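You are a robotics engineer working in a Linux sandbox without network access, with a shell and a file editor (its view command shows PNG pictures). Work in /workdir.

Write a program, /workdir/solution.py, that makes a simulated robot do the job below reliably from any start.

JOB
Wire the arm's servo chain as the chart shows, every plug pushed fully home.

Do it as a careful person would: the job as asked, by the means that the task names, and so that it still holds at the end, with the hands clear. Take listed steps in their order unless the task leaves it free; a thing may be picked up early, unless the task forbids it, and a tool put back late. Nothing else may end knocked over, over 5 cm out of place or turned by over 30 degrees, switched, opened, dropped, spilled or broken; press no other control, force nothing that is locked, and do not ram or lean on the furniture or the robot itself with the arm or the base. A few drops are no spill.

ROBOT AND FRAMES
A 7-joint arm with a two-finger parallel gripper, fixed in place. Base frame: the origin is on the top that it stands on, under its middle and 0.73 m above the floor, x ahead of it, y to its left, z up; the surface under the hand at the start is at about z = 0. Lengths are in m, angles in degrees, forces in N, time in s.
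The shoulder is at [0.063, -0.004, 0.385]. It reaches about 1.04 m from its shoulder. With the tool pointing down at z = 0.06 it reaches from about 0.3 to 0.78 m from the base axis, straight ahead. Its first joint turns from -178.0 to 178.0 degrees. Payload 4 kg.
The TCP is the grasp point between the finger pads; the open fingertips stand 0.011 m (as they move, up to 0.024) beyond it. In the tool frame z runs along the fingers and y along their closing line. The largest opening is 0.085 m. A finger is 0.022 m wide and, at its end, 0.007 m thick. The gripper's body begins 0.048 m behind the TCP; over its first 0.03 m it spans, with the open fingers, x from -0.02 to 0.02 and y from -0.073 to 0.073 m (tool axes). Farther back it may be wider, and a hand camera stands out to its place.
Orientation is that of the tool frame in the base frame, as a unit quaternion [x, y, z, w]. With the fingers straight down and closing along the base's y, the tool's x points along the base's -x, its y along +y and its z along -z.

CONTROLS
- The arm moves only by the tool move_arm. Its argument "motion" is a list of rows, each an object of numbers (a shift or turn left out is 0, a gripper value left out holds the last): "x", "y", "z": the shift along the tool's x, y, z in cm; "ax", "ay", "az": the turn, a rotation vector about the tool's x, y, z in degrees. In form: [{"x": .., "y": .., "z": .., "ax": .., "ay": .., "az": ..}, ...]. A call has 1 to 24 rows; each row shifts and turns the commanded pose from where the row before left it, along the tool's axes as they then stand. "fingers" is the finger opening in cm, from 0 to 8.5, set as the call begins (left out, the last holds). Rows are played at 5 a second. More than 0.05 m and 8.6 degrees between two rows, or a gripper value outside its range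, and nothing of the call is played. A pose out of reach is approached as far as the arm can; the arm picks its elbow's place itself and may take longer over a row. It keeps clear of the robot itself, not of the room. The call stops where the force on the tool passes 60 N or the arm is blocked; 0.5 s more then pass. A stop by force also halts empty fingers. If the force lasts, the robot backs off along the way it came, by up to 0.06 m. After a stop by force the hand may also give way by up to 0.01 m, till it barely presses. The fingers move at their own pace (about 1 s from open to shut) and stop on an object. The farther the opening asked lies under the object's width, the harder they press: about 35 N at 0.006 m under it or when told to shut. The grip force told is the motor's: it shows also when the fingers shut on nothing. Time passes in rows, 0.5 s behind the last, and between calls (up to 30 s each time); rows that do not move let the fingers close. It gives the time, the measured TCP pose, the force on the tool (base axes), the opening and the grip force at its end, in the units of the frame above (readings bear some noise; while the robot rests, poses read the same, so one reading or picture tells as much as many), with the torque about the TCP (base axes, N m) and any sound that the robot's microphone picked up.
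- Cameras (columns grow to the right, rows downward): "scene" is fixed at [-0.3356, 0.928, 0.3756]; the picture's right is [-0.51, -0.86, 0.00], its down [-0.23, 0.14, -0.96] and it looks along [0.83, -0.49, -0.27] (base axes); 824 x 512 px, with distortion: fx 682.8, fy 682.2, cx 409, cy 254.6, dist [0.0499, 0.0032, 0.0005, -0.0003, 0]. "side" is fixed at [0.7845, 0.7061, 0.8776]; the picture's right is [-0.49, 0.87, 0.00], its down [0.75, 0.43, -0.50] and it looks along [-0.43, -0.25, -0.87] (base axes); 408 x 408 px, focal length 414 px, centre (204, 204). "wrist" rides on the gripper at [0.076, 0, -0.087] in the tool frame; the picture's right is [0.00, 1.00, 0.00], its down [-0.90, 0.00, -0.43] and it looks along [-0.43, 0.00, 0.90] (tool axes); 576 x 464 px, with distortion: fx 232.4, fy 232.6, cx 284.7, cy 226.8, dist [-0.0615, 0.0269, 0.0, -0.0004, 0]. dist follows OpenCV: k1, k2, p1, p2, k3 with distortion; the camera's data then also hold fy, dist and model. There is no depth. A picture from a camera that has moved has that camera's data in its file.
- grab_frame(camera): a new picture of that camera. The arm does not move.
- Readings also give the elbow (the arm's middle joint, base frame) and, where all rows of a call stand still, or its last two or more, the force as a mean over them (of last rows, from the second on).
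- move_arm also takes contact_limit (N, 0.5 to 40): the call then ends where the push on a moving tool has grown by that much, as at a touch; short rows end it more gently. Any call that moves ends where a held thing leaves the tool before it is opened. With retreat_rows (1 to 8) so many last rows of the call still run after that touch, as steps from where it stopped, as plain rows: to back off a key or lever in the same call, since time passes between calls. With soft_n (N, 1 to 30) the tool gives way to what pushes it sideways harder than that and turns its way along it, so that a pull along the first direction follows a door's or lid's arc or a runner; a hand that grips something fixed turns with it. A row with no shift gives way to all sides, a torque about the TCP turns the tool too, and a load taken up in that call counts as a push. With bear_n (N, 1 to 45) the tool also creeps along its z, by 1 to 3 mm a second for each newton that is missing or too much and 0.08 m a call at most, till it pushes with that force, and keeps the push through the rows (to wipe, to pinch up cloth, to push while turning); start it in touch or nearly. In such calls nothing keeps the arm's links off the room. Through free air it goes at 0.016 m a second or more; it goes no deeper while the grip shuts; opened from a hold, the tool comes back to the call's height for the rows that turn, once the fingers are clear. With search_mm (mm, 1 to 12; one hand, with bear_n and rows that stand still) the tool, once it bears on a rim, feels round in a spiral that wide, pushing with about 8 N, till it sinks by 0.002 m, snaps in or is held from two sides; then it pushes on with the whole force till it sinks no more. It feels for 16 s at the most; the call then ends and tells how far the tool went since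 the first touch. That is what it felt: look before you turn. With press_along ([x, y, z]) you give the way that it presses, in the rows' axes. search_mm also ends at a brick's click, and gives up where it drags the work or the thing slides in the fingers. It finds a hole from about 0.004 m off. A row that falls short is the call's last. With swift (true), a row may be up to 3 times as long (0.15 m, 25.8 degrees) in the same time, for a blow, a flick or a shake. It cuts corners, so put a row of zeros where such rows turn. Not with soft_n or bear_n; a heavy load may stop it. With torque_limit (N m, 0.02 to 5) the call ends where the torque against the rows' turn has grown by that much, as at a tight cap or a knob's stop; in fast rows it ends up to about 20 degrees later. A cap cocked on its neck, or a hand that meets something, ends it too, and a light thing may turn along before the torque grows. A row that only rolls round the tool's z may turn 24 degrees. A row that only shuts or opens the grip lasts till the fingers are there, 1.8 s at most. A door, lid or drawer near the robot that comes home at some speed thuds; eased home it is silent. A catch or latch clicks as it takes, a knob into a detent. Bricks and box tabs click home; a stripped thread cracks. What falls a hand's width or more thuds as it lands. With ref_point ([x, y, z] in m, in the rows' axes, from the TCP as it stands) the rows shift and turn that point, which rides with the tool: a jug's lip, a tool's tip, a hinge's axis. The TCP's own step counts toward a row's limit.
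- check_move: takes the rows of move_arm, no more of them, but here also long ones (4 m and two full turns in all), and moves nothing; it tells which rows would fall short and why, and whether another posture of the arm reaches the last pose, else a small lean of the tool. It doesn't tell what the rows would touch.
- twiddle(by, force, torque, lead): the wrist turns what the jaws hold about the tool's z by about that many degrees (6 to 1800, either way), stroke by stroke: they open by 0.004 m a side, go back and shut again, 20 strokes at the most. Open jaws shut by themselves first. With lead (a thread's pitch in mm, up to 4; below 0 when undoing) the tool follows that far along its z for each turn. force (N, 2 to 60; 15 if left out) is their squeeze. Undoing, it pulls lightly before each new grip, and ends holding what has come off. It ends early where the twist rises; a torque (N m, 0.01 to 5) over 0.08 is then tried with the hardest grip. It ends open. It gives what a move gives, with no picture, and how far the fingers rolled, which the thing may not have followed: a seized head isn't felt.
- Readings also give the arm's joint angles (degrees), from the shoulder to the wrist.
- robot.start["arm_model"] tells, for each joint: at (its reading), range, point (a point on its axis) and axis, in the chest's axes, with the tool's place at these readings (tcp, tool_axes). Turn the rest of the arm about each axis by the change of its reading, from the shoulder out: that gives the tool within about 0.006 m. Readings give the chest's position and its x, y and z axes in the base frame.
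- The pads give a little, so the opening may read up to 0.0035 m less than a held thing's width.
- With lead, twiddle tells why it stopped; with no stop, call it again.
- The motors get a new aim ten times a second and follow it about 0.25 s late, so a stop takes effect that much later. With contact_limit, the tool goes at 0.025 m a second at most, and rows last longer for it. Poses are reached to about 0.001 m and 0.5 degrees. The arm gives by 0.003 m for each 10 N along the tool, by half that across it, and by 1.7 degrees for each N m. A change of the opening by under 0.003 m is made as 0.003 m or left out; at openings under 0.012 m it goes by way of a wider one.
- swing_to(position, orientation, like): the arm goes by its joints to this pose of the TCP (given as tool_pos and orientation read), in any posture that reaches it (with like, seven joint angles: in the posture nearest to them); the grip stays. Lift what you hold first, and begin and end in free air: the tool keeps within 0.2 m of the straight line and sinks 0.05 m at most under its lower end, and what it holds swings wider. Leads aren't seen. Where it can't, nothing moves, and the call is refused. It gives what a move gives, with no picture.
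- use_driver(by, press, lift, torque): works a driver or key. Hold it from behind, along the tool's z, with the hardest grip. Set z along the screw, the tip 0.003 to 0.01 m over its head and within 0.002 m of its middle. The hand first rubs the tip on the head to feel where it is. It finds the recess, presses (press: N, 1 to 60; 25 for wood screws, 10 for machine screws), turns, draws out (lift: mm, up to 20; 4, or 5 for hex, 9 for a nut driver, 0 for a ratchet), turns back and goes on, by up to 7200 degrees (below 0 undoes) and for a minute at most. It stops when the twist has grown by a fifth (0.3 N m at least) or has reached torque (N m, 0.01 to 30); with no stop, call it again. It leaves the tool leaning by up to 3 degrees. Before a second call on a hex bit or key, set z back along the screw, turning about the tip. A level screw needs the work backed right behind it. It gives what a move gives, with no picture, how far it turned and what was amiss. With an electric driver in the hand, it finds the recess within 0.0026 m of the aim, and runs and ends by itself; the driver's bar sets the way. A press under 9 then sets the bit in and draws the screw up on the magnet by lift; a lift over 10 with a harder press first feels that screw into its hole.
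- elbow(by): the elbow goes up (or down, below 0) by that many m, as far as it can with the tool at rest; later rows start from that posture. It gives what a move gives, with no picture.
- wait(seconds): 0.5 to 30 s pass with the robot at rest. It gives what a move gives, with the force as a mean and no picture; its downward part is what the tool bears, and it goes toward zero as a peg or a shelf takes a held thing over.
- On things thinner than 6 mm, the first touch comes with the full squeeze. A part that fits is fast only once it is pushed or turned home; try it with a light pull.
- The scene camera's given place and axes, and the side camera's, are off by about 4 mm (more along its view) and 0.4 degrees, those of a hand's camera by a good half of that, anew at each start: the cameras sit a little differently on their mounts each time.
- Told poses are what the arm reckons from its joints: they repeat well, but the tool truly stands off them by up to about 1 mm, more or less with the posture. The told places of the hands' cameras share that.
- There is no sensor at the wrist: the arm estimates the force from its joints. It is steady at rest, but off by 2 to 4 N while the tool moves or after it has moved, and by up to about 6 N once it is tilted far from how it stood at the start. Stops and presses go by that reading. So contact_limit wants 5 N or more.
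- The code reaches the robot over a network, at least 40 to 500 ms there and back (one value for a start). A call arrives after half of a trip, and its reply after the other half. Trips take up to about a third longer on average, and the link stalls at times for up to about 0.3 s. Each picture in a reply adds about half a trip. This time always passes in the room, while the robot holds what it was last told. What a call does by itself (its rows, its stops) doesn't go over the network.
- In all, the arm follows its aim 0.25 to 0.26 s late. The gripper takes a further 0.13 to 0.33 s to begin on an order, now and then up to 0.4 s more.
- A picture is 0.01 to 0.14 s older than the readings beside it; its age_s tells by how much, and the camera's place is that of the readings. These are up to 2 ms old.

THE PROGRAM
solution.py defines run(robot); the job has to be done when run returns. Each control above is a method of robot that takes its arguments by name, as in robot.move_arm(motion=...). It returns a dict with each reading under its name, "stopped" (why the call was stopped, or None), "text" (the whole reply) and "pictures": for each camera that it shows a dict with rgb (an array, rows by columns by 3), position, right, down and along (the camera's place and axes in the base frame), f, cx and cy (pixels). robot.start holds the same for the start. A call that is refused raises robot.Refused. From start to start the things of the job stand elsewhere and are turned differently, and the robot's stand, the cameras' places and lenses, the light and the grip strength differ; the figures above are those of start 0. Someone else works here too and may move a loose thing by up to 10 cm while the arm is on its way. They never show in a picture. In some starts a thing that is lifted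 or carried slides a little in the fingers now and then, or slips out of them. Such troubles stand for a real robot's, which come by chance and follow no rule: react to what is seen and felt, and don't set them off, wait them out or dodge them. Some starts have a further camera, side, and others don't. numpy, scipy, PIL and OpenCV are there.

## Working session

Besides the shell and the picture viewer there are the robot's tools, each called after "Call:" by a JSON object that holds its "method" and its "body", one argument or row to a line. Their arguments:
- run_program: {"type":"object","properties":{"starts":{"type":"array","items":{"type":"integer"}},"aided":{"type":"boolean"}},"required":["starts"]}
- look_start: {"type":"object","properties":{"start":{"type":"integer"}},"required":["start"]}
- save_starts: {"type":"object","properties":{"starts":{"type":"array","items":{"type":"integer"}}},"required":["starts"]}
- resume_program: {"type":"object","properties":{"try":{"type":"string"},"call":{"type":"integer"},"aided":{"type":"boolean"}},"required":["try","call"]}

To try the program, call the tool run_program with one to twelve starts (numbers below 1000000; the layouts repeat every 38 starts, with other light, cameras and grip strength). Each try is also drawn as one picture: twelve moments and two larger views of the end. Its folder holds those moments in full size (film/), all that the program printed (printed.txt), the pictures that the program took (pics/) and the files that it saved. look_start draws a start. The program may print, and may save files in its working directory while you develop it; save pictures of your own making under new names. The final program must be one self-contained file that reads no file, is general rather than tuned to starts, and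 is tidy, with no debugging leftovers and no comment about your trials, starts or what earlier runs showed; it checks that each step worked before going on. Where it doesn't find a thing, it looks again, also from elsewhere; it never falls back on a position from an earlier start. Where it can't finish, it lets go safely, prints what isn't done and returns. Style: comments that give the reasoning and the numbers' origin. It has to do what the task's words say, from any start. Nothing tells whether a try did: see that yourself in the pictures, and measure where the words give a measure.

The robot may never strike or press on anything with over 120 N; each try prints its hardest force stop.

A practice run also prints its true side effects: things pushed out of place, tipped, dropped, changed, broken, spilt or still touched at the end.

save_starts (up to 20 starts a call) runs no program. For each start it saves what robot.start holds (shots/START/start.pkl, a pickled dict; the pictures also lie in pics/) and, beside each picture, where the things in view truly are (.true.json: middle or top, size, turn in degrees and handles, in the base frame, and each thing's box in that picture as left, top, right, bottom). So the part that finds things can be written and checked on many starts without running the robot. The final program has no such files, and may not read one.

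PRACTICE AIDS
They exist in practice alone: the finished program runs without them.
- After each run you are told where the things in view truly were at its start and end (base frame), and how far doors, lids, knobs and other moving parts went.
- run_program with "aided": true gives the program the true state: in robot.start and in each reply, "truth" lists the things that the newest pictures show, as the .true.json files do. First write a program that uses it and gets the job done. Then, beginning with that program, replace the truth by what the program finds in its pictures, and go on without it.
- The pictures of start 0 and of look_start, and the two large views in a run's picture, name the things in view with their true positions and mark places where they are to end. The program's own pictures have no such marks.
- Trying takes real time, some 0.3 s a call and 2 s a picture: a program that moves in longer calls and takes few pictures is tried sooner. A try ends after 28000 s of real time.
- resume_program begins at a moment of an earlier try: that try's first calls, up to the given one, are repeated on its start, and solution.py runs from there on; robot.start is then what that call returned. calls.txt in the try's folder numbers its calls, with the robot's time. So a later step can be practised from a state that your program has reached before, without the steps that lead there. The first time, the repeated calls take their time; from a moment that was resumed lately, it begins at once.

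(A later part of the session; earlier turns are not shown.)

View /workdir/v/sc0.png

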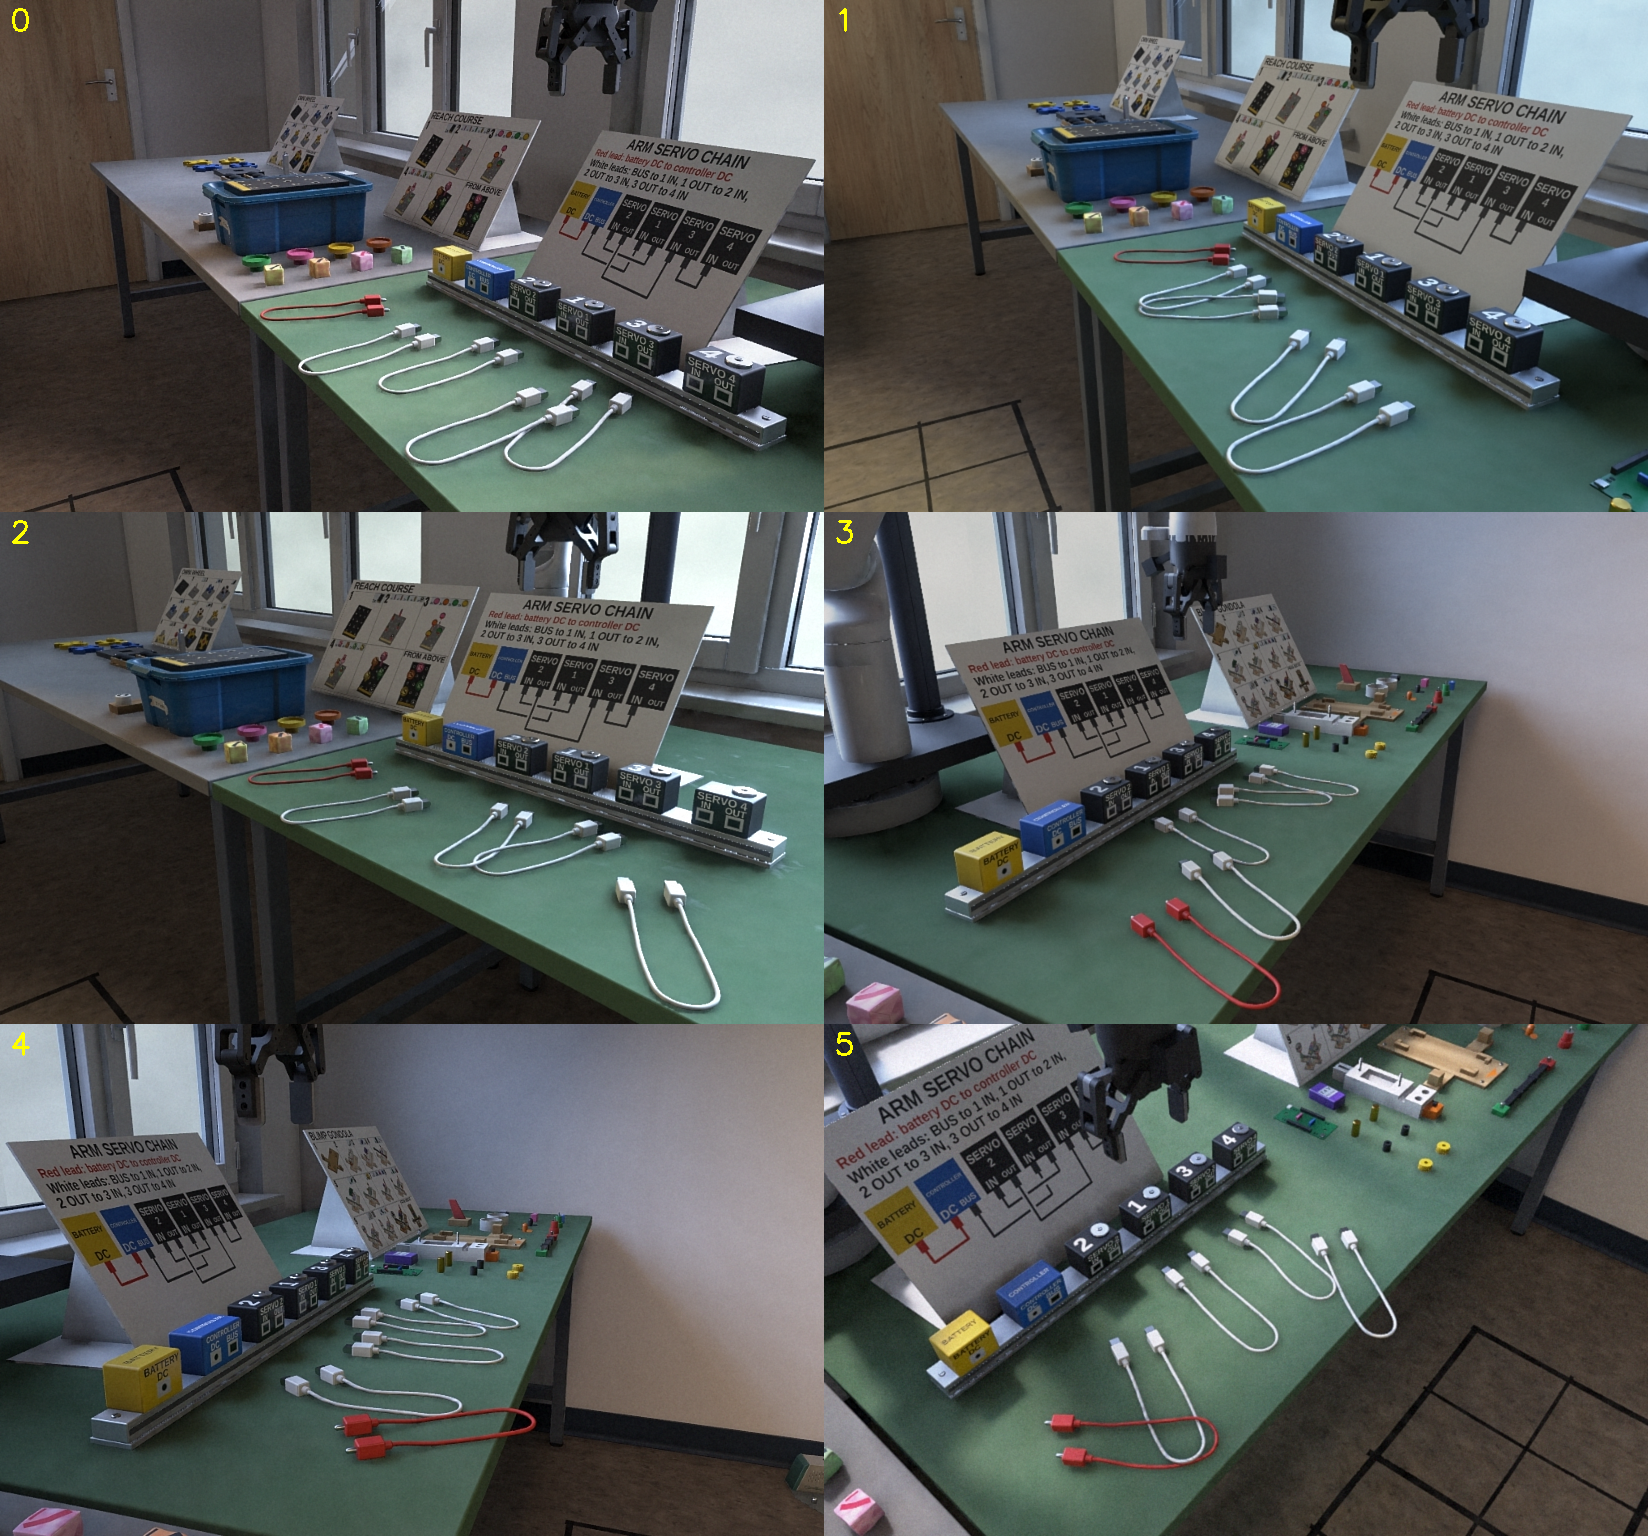

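View /workdir/v/wr0.png

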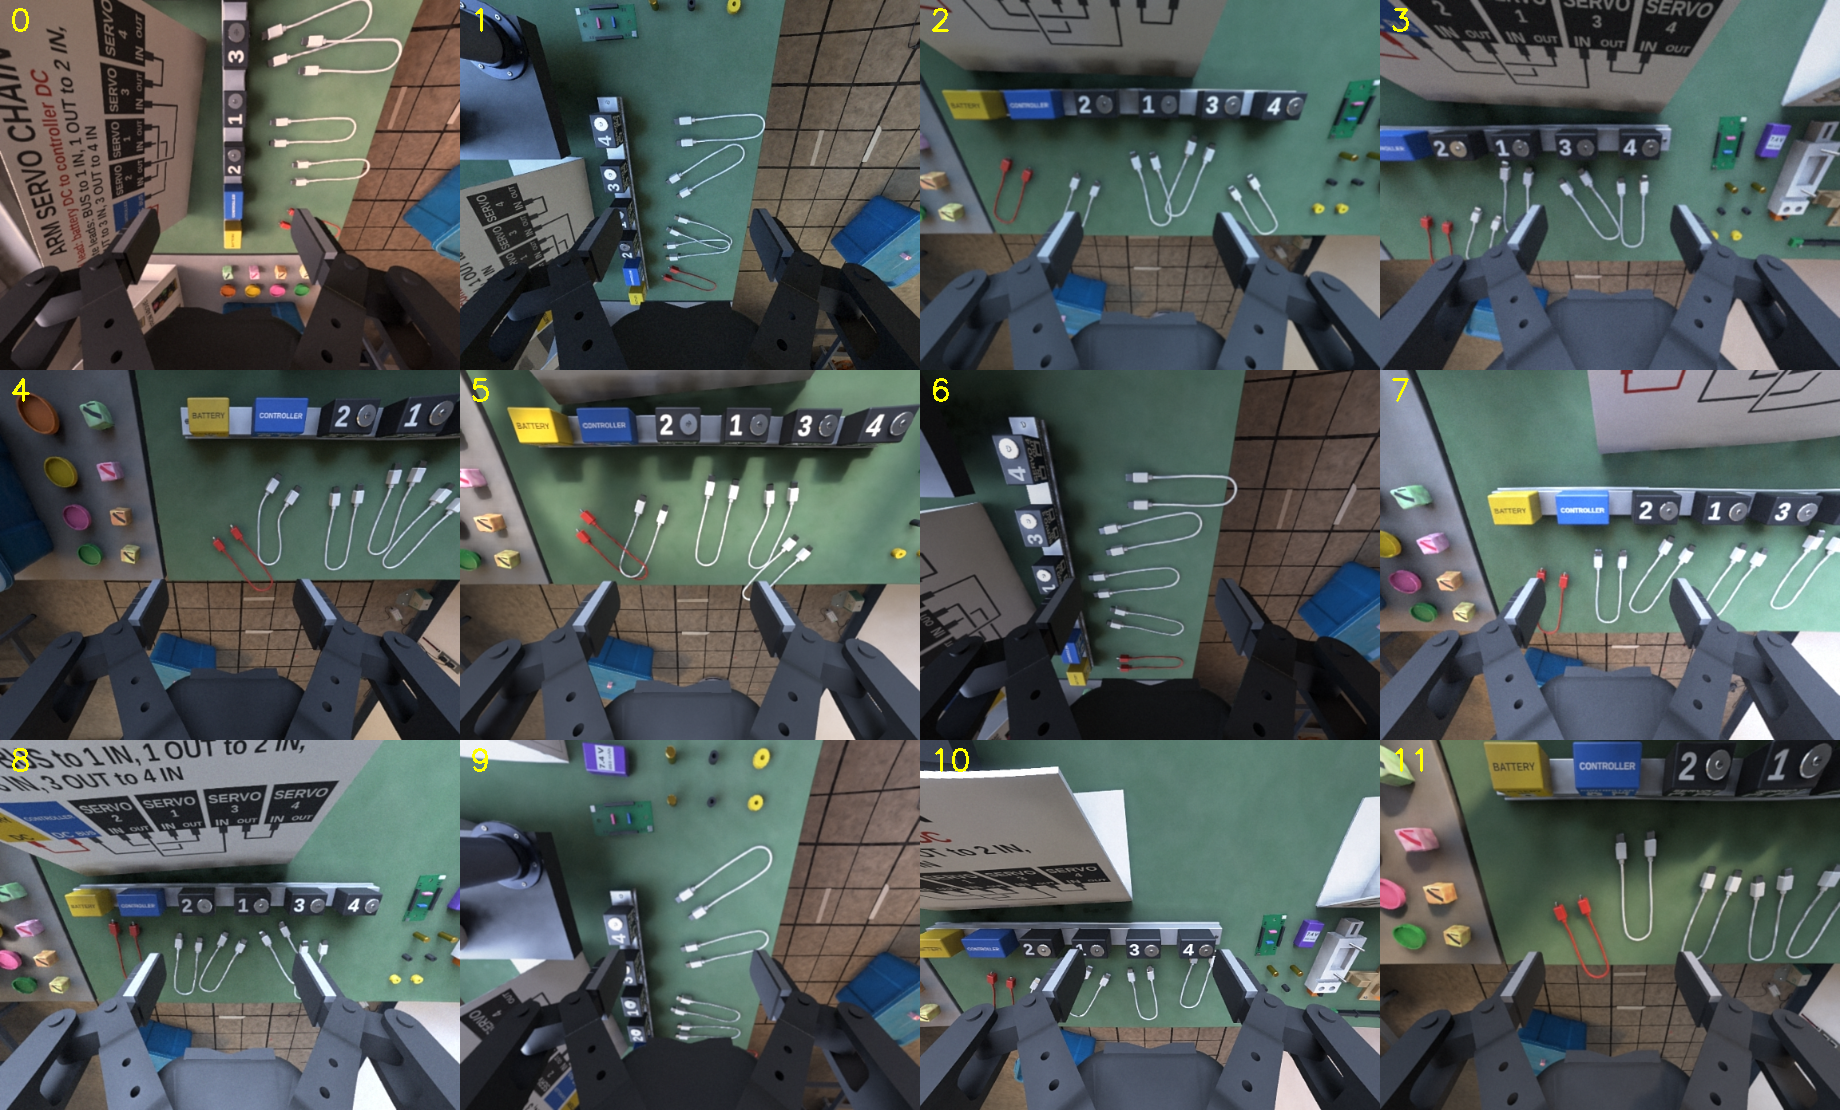

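View /workdir/v/wr12.png

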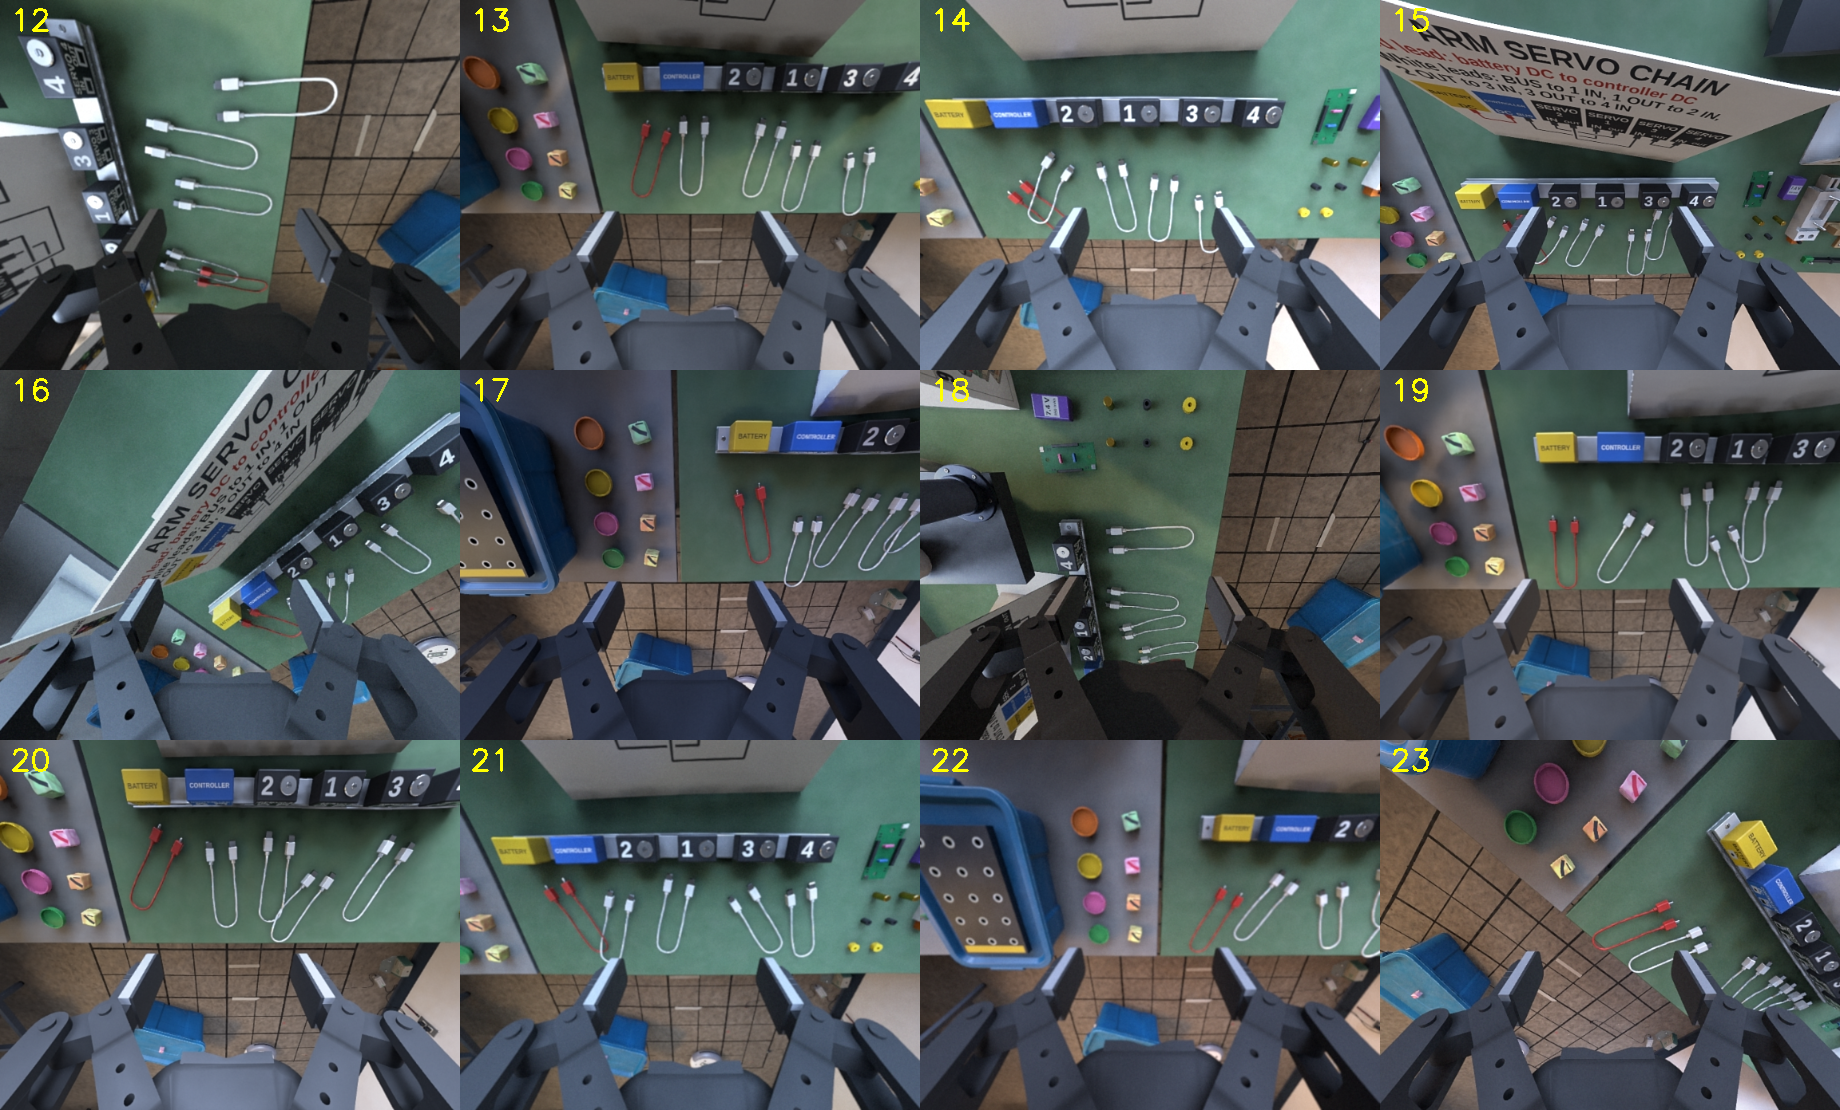

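View /workdir/v/wr24.png

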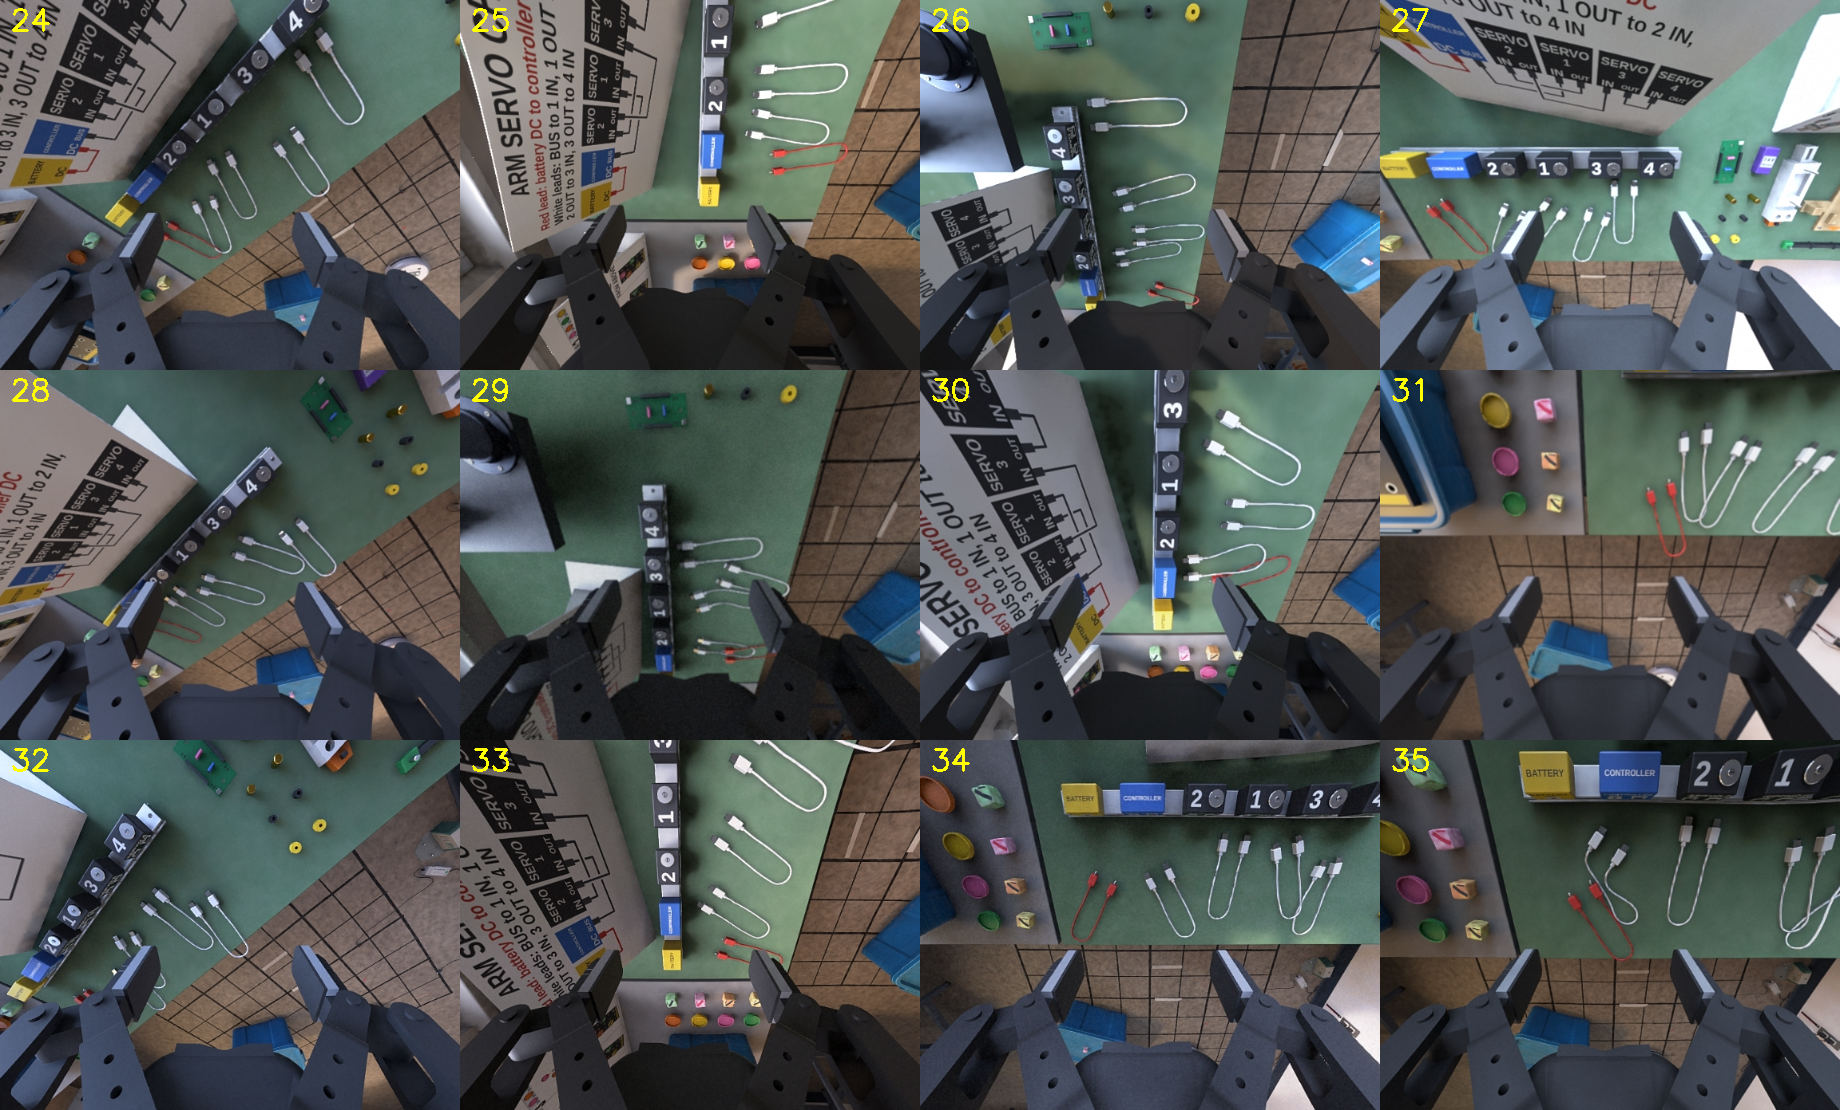

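View /workdir/v/sc12.png

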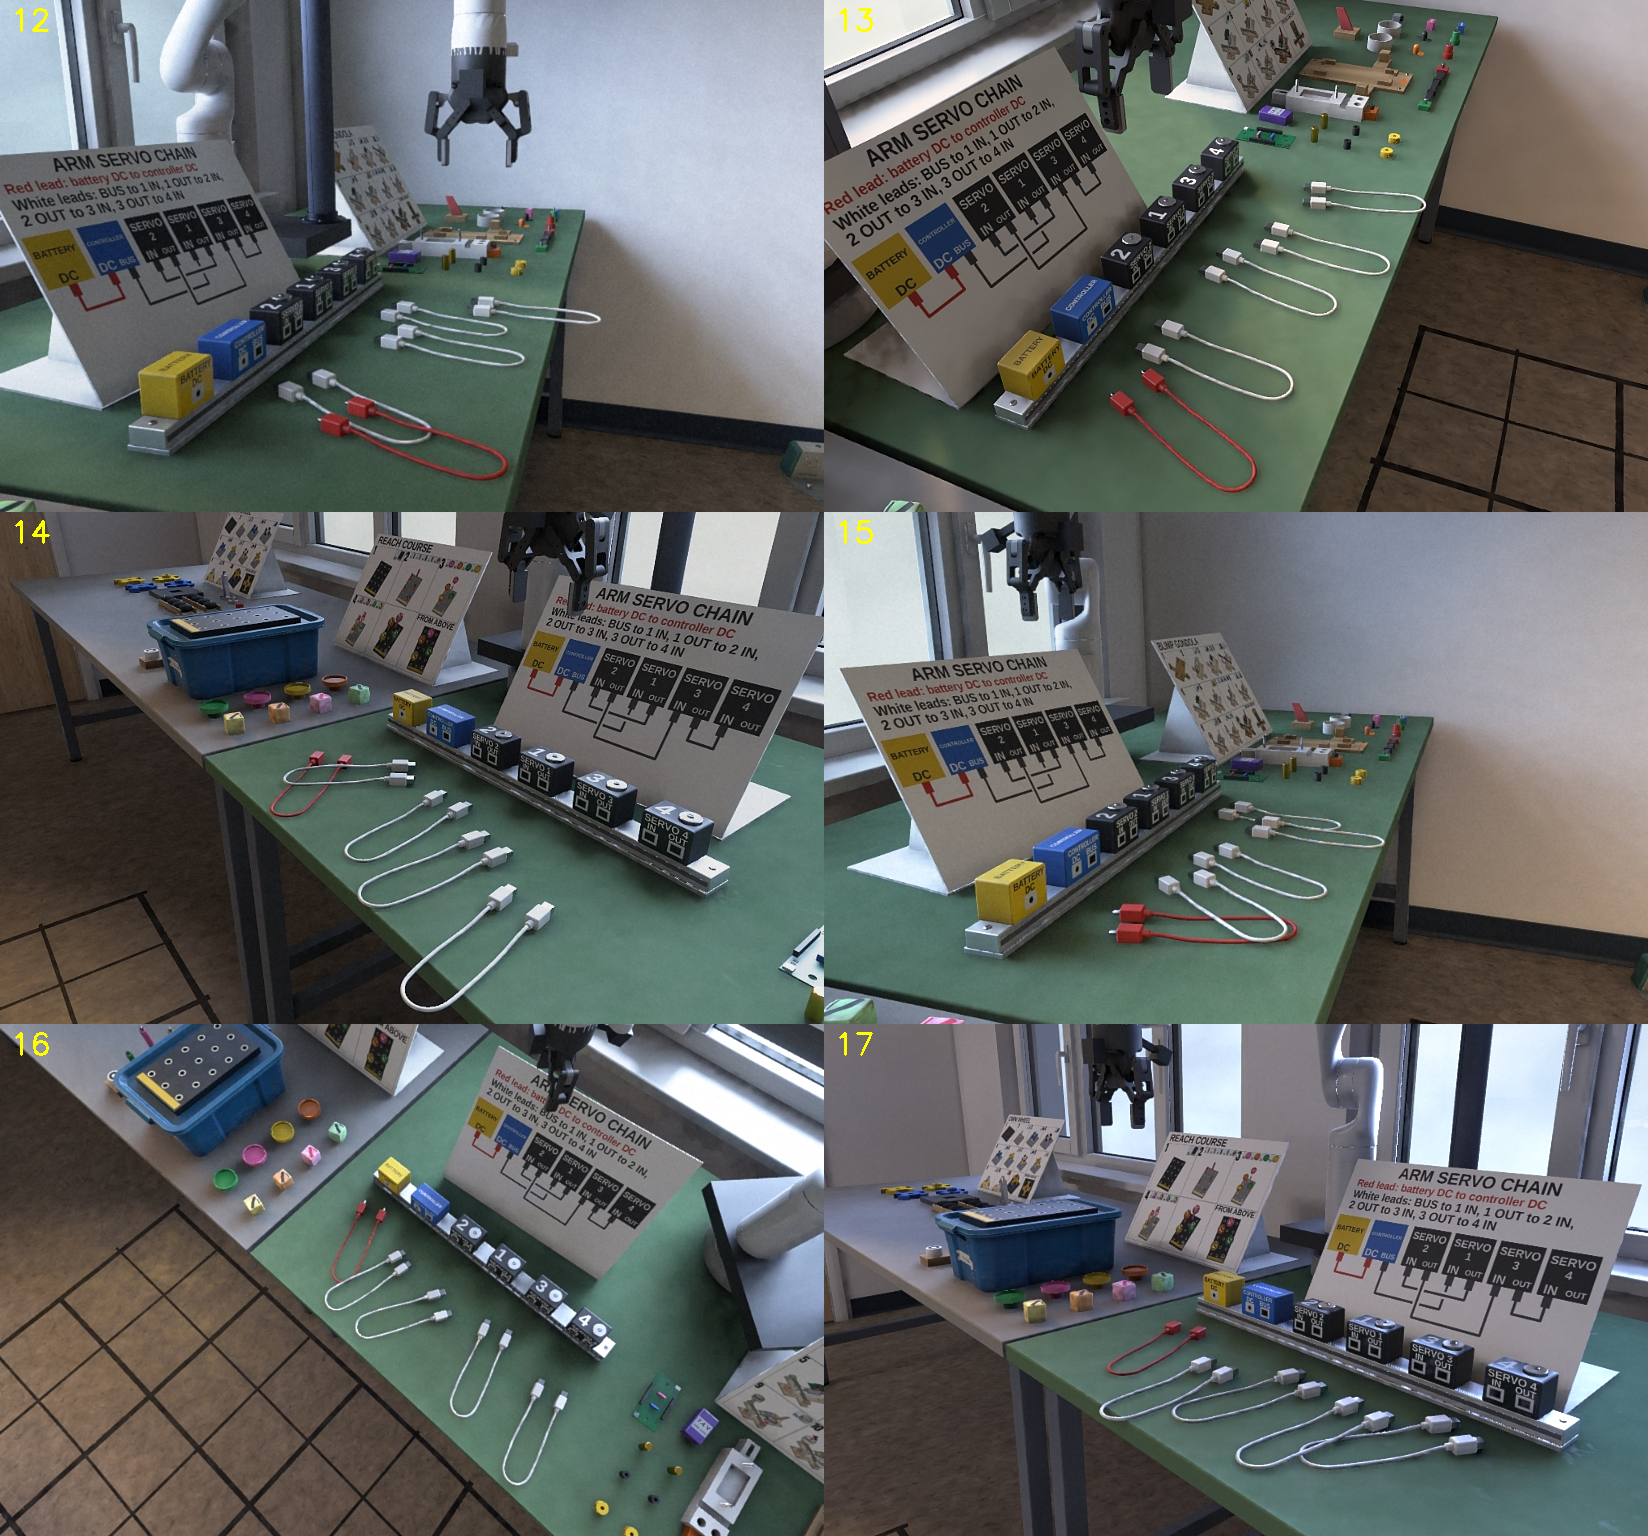

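```bash
cd /workdir; python3 -c "
import json,numpy as np,pickle
names=set()
for s in range(37):
    T={}
    for c in ('scene','wrist','side'):
        for t in json.load(open(f'shots/{s}/pics/000_{c}.true.json'))['things']:
            T[(t['name'],tuple(t['centre']))]=t; names.add(t['name'])
    P=[t for t in T.values() if 'plug' in t['name']]
    ch=[t for t in T.values() if 'chart' in t['name']]
    r=[np.hypot(*t['centre'][:2]) for t in P]
    st=pickle.load(open(f'shots/{s}/start.pkl','rb'))
    print(s,len(P),'r %.2f %.2f'%(min(r),max(r)),'z',sorted(set(t['centre'][2] for t in P)),'tilt',sorted(set(t['tilt'] for t in P)),'yaw',[int(t['yaw']) for t in P][::2],[(c['centre'],c['yaw']) for c in ch], st['joint angles'][::6], set(tuple(t['size']) for t in P) if s<2 else '')
print(names)
"
```

```text
0 10 r 0.39 0.75 z [0.008] tilt [88, 90] yaw [158, -176, -177, -178, -164] [([0.345, 0.107, 0.133], 169.0)] [40.5, 131.9] {(0.016, 0.015, 0.047), (0.016, 0.015, 0.044)}
1 10 r 0.45 0.69 z [0.008] tilt [89, 90] yaw [150, -175, 151, -148, -176] [] [82.6, 91.0] {(0.016, 0.015, 0.047), (0.016, 0.015, 0.044)}
2 10 r 0.52 0.78 z [0.008] tilt [90] yaw [59, 66, 107, 76, 128] [([0.246, 0.181, 0.133], 88.0)] [29.2, 136.2] 
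3 10 r 0.49 0.67 z [0.008] tilt [90] yaw [71, 62, 75, 118, 93] [([0.239, 0.264, 0.133], 86.0)] [42.8, 127.1] 
4 10 r 0.51 0.74 z [0.008] tilt [90] yaw [126, 62, 97, 95, 69] [] [-31.3, 142.3] 
5 10 r 0.54 0.81 z [0.008] tilt [90] yaw [124, 68, 82, 97, 57] [([0.239, 0.214, 0.133], 95.0)] [9.9, 139.8] 
6 10 r 0.45 0.77 z [0.008] tilt [90] yaw [178, 163, -173, -169, -180] [] [74.1, 97.2] 
7 10 r 0.52 0.76 z [0.008] tilt [90] yaw [77, 88, 67, 77, 85] [([0.207, 0.335, 0.133], 94.0)] [-5.6, 135.4] 
8 10 r 0.47 0.73 z [0.008] tilt [90] yaw [85, 79, 66, 120, 92] [([0.243, 0.184, 0.133], 93.0)] [36.3, 133.1] 
9 10 r 0.42 0.78 z [0.008] tilt [90] yaw [172, 173, 159, -166, -145] [] [92.2, 76.5] 
10 10 r 0.53 0.75 z [0.008] tilt [90] yaw [72, 56, 61, 97, 83] [([0.233, 0.185, 0.133], 93.0)] [58.6, 111.8] 
11 10 r 0.50 0.77 z [0.008] tilt [90] yaw [106, 95, 84, 105, 90] [] [-11.8, 142.1] 
12 10 r 0.43 0.71 z [0.008] tilt [89, 90] yaw [162, 154, 169, 167, -177] [] [71.2, 98.0] 
13 10 r 0.50 0.79 z [0.008] tilt [90] yaw [71, 88, 83, 91, 107] [([0.242, 0.164, 0.133], 86.0)] [-15.6, 143.7] 
14 10 r 0.51 0.78 z [0.008] tilt [90] yaw [127, 51, 99, 85, 102] [([0.203, 0.317, 0.133], 92.0)] [35.6, 134.4] 
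15 10 r 0.52 0.85 z [0.008] tilt [90] yaw [104, 55, 66, 89, 76] [([0.198, -0.415, 0.133], 80.0)] [-60.7, -114.8] 
16 10 r 0.55 0.86 z [0.008] tilt [90] yaw [155, 116, 104, 150, 148] [([0.437, -0.171, 0.133], 139.0)] [-7.8, -140.7] 
17 10 r 0.50 0.71 z [0.008] tilt [88, 90] yaw [108, 95, 74, 84, 61] [] [19.7, -143.6] 
18 10 r 0.39 0.74 z [0.008] tilt [90] yaw [-165, -160, -165, 171, -178] [] [94.8, 76.2] 
19 10 r 0.53 0.66 z [0.008] tilt [90, 91] yaw [86, 63, 103, 122, 90] [] [-36.6, 140.9] 
20 10 r 0.46 0.72 z [0.008] tilt [90] yaw [58, 94, 90, 56, 72] [([0.238, 0.231, 0.133], 91.0)] [-9.7, 143.5] 
21 10 r 0.48 0.76 z [0.008] tilt [90] yaw [111, 71, 77, 126, 108] [([0.208, 0.3, 0.133], 91.0)] [30.5, 136.4] 
22 10 r 0.52 0.77 z [0.008] tilt [90] yaw [68, 64, 114, 114, 85] [] [10.0, -141.6] 
23 10 r 0.46 0.66 z [0.008] tilt [90] yaw [25, 29, 67, 56, 43] [] [-60.4, -112.4] 
24 10 r 0.48 0.60 z [0.008] tilt [90] yaw [143, 109, 116, 130, 135] [([0.134, 0.204, 0.133], 139.0)] [60.2, 111.7] 
25 10 r 0.40 0.73 z [0.008] tilt [90] yaw [-171, 171, -176, -164, -171] [([0.386, 0.103, 0.133], 165.0)] [12.9, 137.5] 
26 10 r 0.36 0.77 z [0.008] tilt [90] yaw [151, -169, -177, -164, -178] [] [84.8, 88.6] 
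27 10 r 0.52 0.70 z [0.008] tilt [90] yaw [114, 61, 53, 71, 92] [([0.21, 0.348, 0.133], 79.0)] [51.3, 119.4] 
28 10 r 0.57 0.87 z [0.008] tilt [90] yaw [151, 139, 160, 159, 136] [([0.481, -0.186, 0.133], 132.0)] [-17.5, 150.1] 
29 10 r 0.48 0.83 z [0.008] tilt [88, 90] yaw [180, 164, -160, 160, -174] [] [86.2, 86.3] 
30 10 r 0.37 0.72 z [0.008] tilt [90] yaw [-158, -175, 178, 157, -168] [([0.363, 0.098, 0.133], -167.0)] [34.3, 133.5] 
31 10 r 0.43 0.68 z [0.008] tilt [90] yaw [112, 100, 70, 69, 97] [] [20.7, -150.3] 
32 10 r 0.56 0.88 z [0.008] tilt [90] yaw [124, 116, 109, 134, 123] [] [32.4, 135.9] 
33 10 r 0.47 0.76 z [0.008] tilt [90] yaw [161, 148, 148, 153, 167] [([0.388, 0.111, 0.133], -168.0)] [38.0, 132.5] 
34 10 r 0.55 0.75 z [0.008] tilt [87, 90] yaw [61, 118, 87, 112, 82] [([0.22, 0.322, 0.133], 93.0)] [-16.7, 141.6] 
35 10 r 0.48 0.78 z [0.008, 0.009] tilt [85, 90] yaw [120, 55, 87, 104, -12] [] [-21.2, 139.9] 
36 10 r 0.47 0.77 z [0.008] tilt [88, 90] yaw [58, 78, 99, 49, 57] [([0.254, 0.207, 0.133], 90.0)] [-0.3, 137.7] 
{'ballast slug', 'power plug', 'board spacer', 'thumb nut', 'target cube', 'wiring chart', 'bus lead', 'power lead', 'bus plug'}
```

```bash
cd /workdir; mkdir -p dev; cat > dev/base.py <<'EOF'
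import numpy as np, cv2, pickle, time
from scipy.spatial.transform import Rotation as Rot

def tool_R(yaw, pitch=0.0):
    """tool x at heading yaw (rad), z down; pitch>0: fingers point toward tool -x side (body leans to camera side)"""
    x=np.array([np.cos(yaw),np.sin(yaw),0.]); z=np.array([0,0,-1.]); y=np.cross(z,x)
    return np.column_stack([x,y,z])@Rot.from_rotvec([0,-pitch,0]).as_matrix()

class Arm:
    def __init__(s,robot):
        s.r=robot; s.n=0; s.take(robot.start); s.log=[]
    def take(s,o):
        s.o=o; s.p=np.array(o['tool_pos']); s.R=Rot.from_quat(o['orientation']).as_matrix(); return o
    def rows(s,way,step=0.04,turn=8.0):
        rows=[];p,R=s.p,s.R
        for q,Q in way:
            Q=R if Q is None else Q
            rv=Rot.from_matrix(R.T@Q).as_rotvec()
            n=max(1,int(np.ceil(np.linalg.norm(q-p)/step)),int(np.ceil(np.degrees(np.linalg.norm(rv))/turn)))
            d=(q-p)/n; dR=Rot.from_rotvec(rv/n).as_matrix()
            for i in range(n):
                t=R.T@d*100; a=np.degrees(rv/n)
                rows.append(dict(x=t[0],y=t[1],z=t[2],ax=a[0],ay=a[1],az=a[2])); R=R@dR
            p=q
        return [{k:float(v) for k,v in r.items()} for r in rows]
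    def go(s,p,R=None,step=0.04,fingers=None,**kw):
        rows=s.rows([(np.array(p,float),R)],step)
        if fingers is not None: rows[0]['fingers']=fingers*100
        for i in range(0,len(rows),24):
            t=time.time()
            o=s.take(s.r.move_arm(motion=rows[i:i+24],**kw))
            print('go',np.round(p,4),'->',o['tool_pos'],'F',o['ft_force'],'T',o['ft_torque'],'w',o['grip_width'],o['finger_force'],'q',o['joint angles'],o['stopped'],'t',o['clock'],list(o['pictures']))
            if o['stopped']: break
        return o
    def grip(s,w):
        o=s.take(s.r.move_arm(motion=[dict(fingers=w*100)]))
        print('grip',w,'->',o['tool_pos'],'F',o['ft_force'],'w',o['grip_width'],o['finger_force'],o['stopped'],'t',o['clock'])
        return o
    def pic(s,cam='wrist'):
        o=s.r.grab_frame(camera=cam)
        pic=o['pictures'][cam]
        s.log.append(dict(pic=pic,p=s.p,R=s.R,w=s.o['grip_width'],truth=o.get('truth')))
        return pic
    def save(s):
        pickle.dump(s.log,open('log.pkl','wb'))
EOF
cat dev/base.py > solution.py; cat >> solution.py <<'EOF'

def run(robot):
    a=Arm(robot)
    R=tool_R(np.pi/2)
    o=a.go([0.35,0.40,0.28],R)
    print(o['text']); print(o.keys())
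    o=robot.grab_frame(camera='wrist'); print(o['text']); print(o.keys())
    a.pic()
    a.go([0.35,0.42,0.16],R); a.pic()
    a.go([0.33,0.40,0.10],tool_R(np.pi/2,np.radians(25))); a.pic()
    a.go([0.33,0.36,0.07],tool_R(np.pi/2,np.radians(35))); a.pic()
    a.go([0.50,0.36,0.07],tool_R(np.pi/2,np.radians(25))); a.pic()
    a.go([0.357,0.399,0.06],tool_R(np.radians(93))); a.pic()
    a.grip(0.032); a.pic()
    a.go([0.357,0.402,0.026],None,step=0.02); a.pic(); a.pic('scene')
    a.save()
EOF
```

```text
(no output)
```

Call:
{"method": "run_program", "body": {
  "starts": [0],
  "aided": true
}}

```text
start 0: the program crashed; ended at 12 s after 14 calls; force stops 0; side effects: none; picture: runs/003_start0/film.png
truly, at the start (base frame, m): power lead middle [0.614, 0.551, 0.003]; power plug middle [0.598, 0.446, 0.008], turned 158.0 degrees; power plug middle [0.553, 0.464, 0.008], turned 158.0 degrees; bus lead middle [0.427, 0.568, 0.003]; bus plug middle [0.458, 0.465, 0.008], turned -176.0 degrees; bus plug middle [0.41, 0.462, 0.008], turned -176.0 degrees; bus lead middle [0.328, 0.503, 0.003]; bus plug middle [0.357, 0.399, 0.008], turned -177.0 degrees; bus plug middle [0.309, 0.397, 0.008], turned -177.0 degrees; bus lead middle [0.181, 0.55, 0.004]; bus plug middle [0.208, 0.446, 0.008], turned -178.0 degrees; bus plug middle [0.159, 0.444, 0.008], turned -179.0 degrees; bus lead middle [0.137, 0.473, 0.003]; bus plug middle [0.192, 0.38, 0.008], turned -164.0 degrees; bus plug middle [0.146, 0.366, 0.008], turned -162.0 degrees; wiring chart middle [0.345, 0.107, 0.133], turned 169.0 degrees
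truly, at the end (base frame, m): power lead middle [0.614, 0.551, 0.003]; power plug middle [0.598, 0.446, 0.008], turned 158.0 degrees; power plug middle [0.553, 0.464, 0.008], turned 158.0 degrees; bus lead middle [0.427, 0.568, 0.003]; bus plug middle [0.458, 0.465, 0.008], turned -176.0 degrees; bus plug middle [0.41, 0.462, 0.008], turned -176.0 degrees; bus lead middle [0.328, 0.503, 0.003]; bus plug middle [0.357, 0.399, 0.008], turned -177.0 degrees; bus plug middle [0.309, 0.397, 0.008], turned -177.0 degrees; bus lead middle [0.181, 0.55, 0.004]; bus plug middle [0.208, 0.446, 0.008], turned -178.0 degrees; bus plug middle [0.159, 0.444, 0.008], turned -179.0 degrees; bus lead middle [0.137, 0.473, 0.003]; bus plug middle [0.192, 0.38, 0.008], turned -164.0 degrees; bus plug middle [0.146, 0.366, 0.008], turned -162.0 degrees; wiring chart middle [0.345, 0.107, 0.133], turned 169.0 degrees
go [0.35 0.4  0.28] -> [0.3503, 0.3999, 0.2789] F [0.7, -1.2, -0.7] T [0.3, 0.24, -0.02] w 0.0853 0.0 q [60.7, 31.7, 10.6, 88.0, -6.3, 61.1, 41.3] None t 3.0 []
clock: 3.0
tool_pos: [0.3503, 0.3999, 0.2789]
orientation: [0.708, 0.706, -0.002, 0.001]
ft_force: [0.7, -1.2, -0.7]
ft_torque: [0.3, 0.24, -0.02]
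grip_width: 0.0853
finger_force: 0.0
joint angles: [60.7, 31.7, 10.6, 88.0, -6.3, 61.1, 41.3]
elbow: [0.174, 0.191, 0.742]
joints allow a turn about the tool's z of: [260.0, -190.0]
chest position: [-0.0, -0.0001, 0.3847]
chest axes: [[1.0, 0.0, 0.0], [0.0, 1.0, 0.0], [0.0, 0.0, 1.0]]
dict_keys(['stopped', 'text', 'clock', 'tool_pos', 'orientation', 'ft_force', 'ft_torque', 'grip_width', 'finger_force', 'joint angles', 'elbow', "joints allow a turn about the tool's z of", 'chest position', 'chest axes', 'truth', 'pictures'])
taken
dict_keys(['stopped', 'text', 'taken', 'truth', 'pictures'])
go [0.35 0.42 0.16] -> [0.35, 0.4204, 0.1605] F [0.3, -0.5, 0.4] T [0.21, 0.2, 0.15] w 0.0853 0.1 q [61.0, 43.2, 9.3, 91.9, -8.9, 45.6, 42.2] None t 5.0 []
go [0.33 0.4  0.1 ] -> [0.3301, 0.4, 0.1003] F [0.5, 1.7, 0.3] T [0.02, 0.19, 0.01] w 0.0853 0.0 q [70.8, 60.5, 15.6, 73.3, -1.5, 69.2, 30.3] None t 6.8 []
go [0.33 0.36 0.07] -> [0.3298, 0.361, 0.0709] F [-1.8, 1.0, -0.3] T [-0.01, -0.17, 0.08] w 0.0853 0.0 q [71.3, 66.9, 16.6, 70.8, 1.0, 74.2, 29.3] None t 8.0 []
go [0.5  0.36 0.07] -> [0.4997, 0.3599, 0.0696] F [0.7, -0.2, 0.6] T [0.14, 0.14, 0.08] w 0.0853 0.2 q [54.2, 71.3, 16.3, 52.9, 1.7, 75.4, 43.0] None t 9.7 []
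go [0.357 0.399 0.06 ] -> [0.3571, 0.3975, 0.0592] F [0.4, 0.0, 0.0] T [0.13, 0.16, 0.09] w 0.0853 0.0 q [56.7, 52.7, 5.2, 96.9, -7.3, 30.4, 45.9] None t 11.4 []
Traceback (most recent call last):
  File "solution.py", line 59, in run
    a.grip(0.032); a.pic()
    ~~~~~~^^^^^^^
  File "solution.py", line 36, in grip
    o=s.take(s.r.move_arm(motion=[dict(fingers=w*100)]))
             ~~~~~~~~~~~~^^^^^^^^^^^^^^^^^^^^^^^^^^^^^^
Refused: a row must be an object with the names that the interface gives
```

```bash
cd /workdir; python3 - <<'EOF'
import re
for f in ('dev/base.py','solution.py'):
    s=open(f).read()
    s=s.replace("if fingers is not None: rows[0]['fingers']=fingers*100","if fingers is not None: kw['fingers']=fingers*100")
    s=s.replace("motion=[dict(fingers=w*100)]","motion=[dict(x=0)],fingers=w*100")
    open(f,'w').write(s)
EOF
ls -R runs/003_start0 | head -40; cat runs/003_start0/calls.txt | cut -c1-200
```

```text
runs/003_start0:
calls.txt
film
film.png
pics
printed.txt
solution.py

runs/003_start0/film:
00_0s.png
01_0s.png
02_5s.png
03_5s.png
04_5s.png
05_5s.png
06_11s.png
07_11s.png
08_11s.png
09_11s.png
10_12s.png
11_12s.png

runs/003_start0/pics:
000_scene.json
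000_scene.png
000_side.json
000_side.png
000_wrist.json
000_wrist.png
002_wrist.json
002_wrist.png
003_wrist.json
003_wrist.png
005_wrist.json
005_wrist.png
008_wrist.json
008_wrist.png
010_wrist.json
010_wrist.png
012_wrist.json
1 3.0 s move_arm
2 3.3 s grab_frame
3 3.5 s grab_frame
4 5.0 s move_arm
5 5.0 s grab_frame
6 6.8 s move_arm
7 6.9 s grab_frame
8 8.0 s move_arm
9 8.1 s grab_frame
10 9.7 s move_arm
11 9.8 s grab_frame
12 11.4 s move_arm
13 11.6 s grab_frame
```

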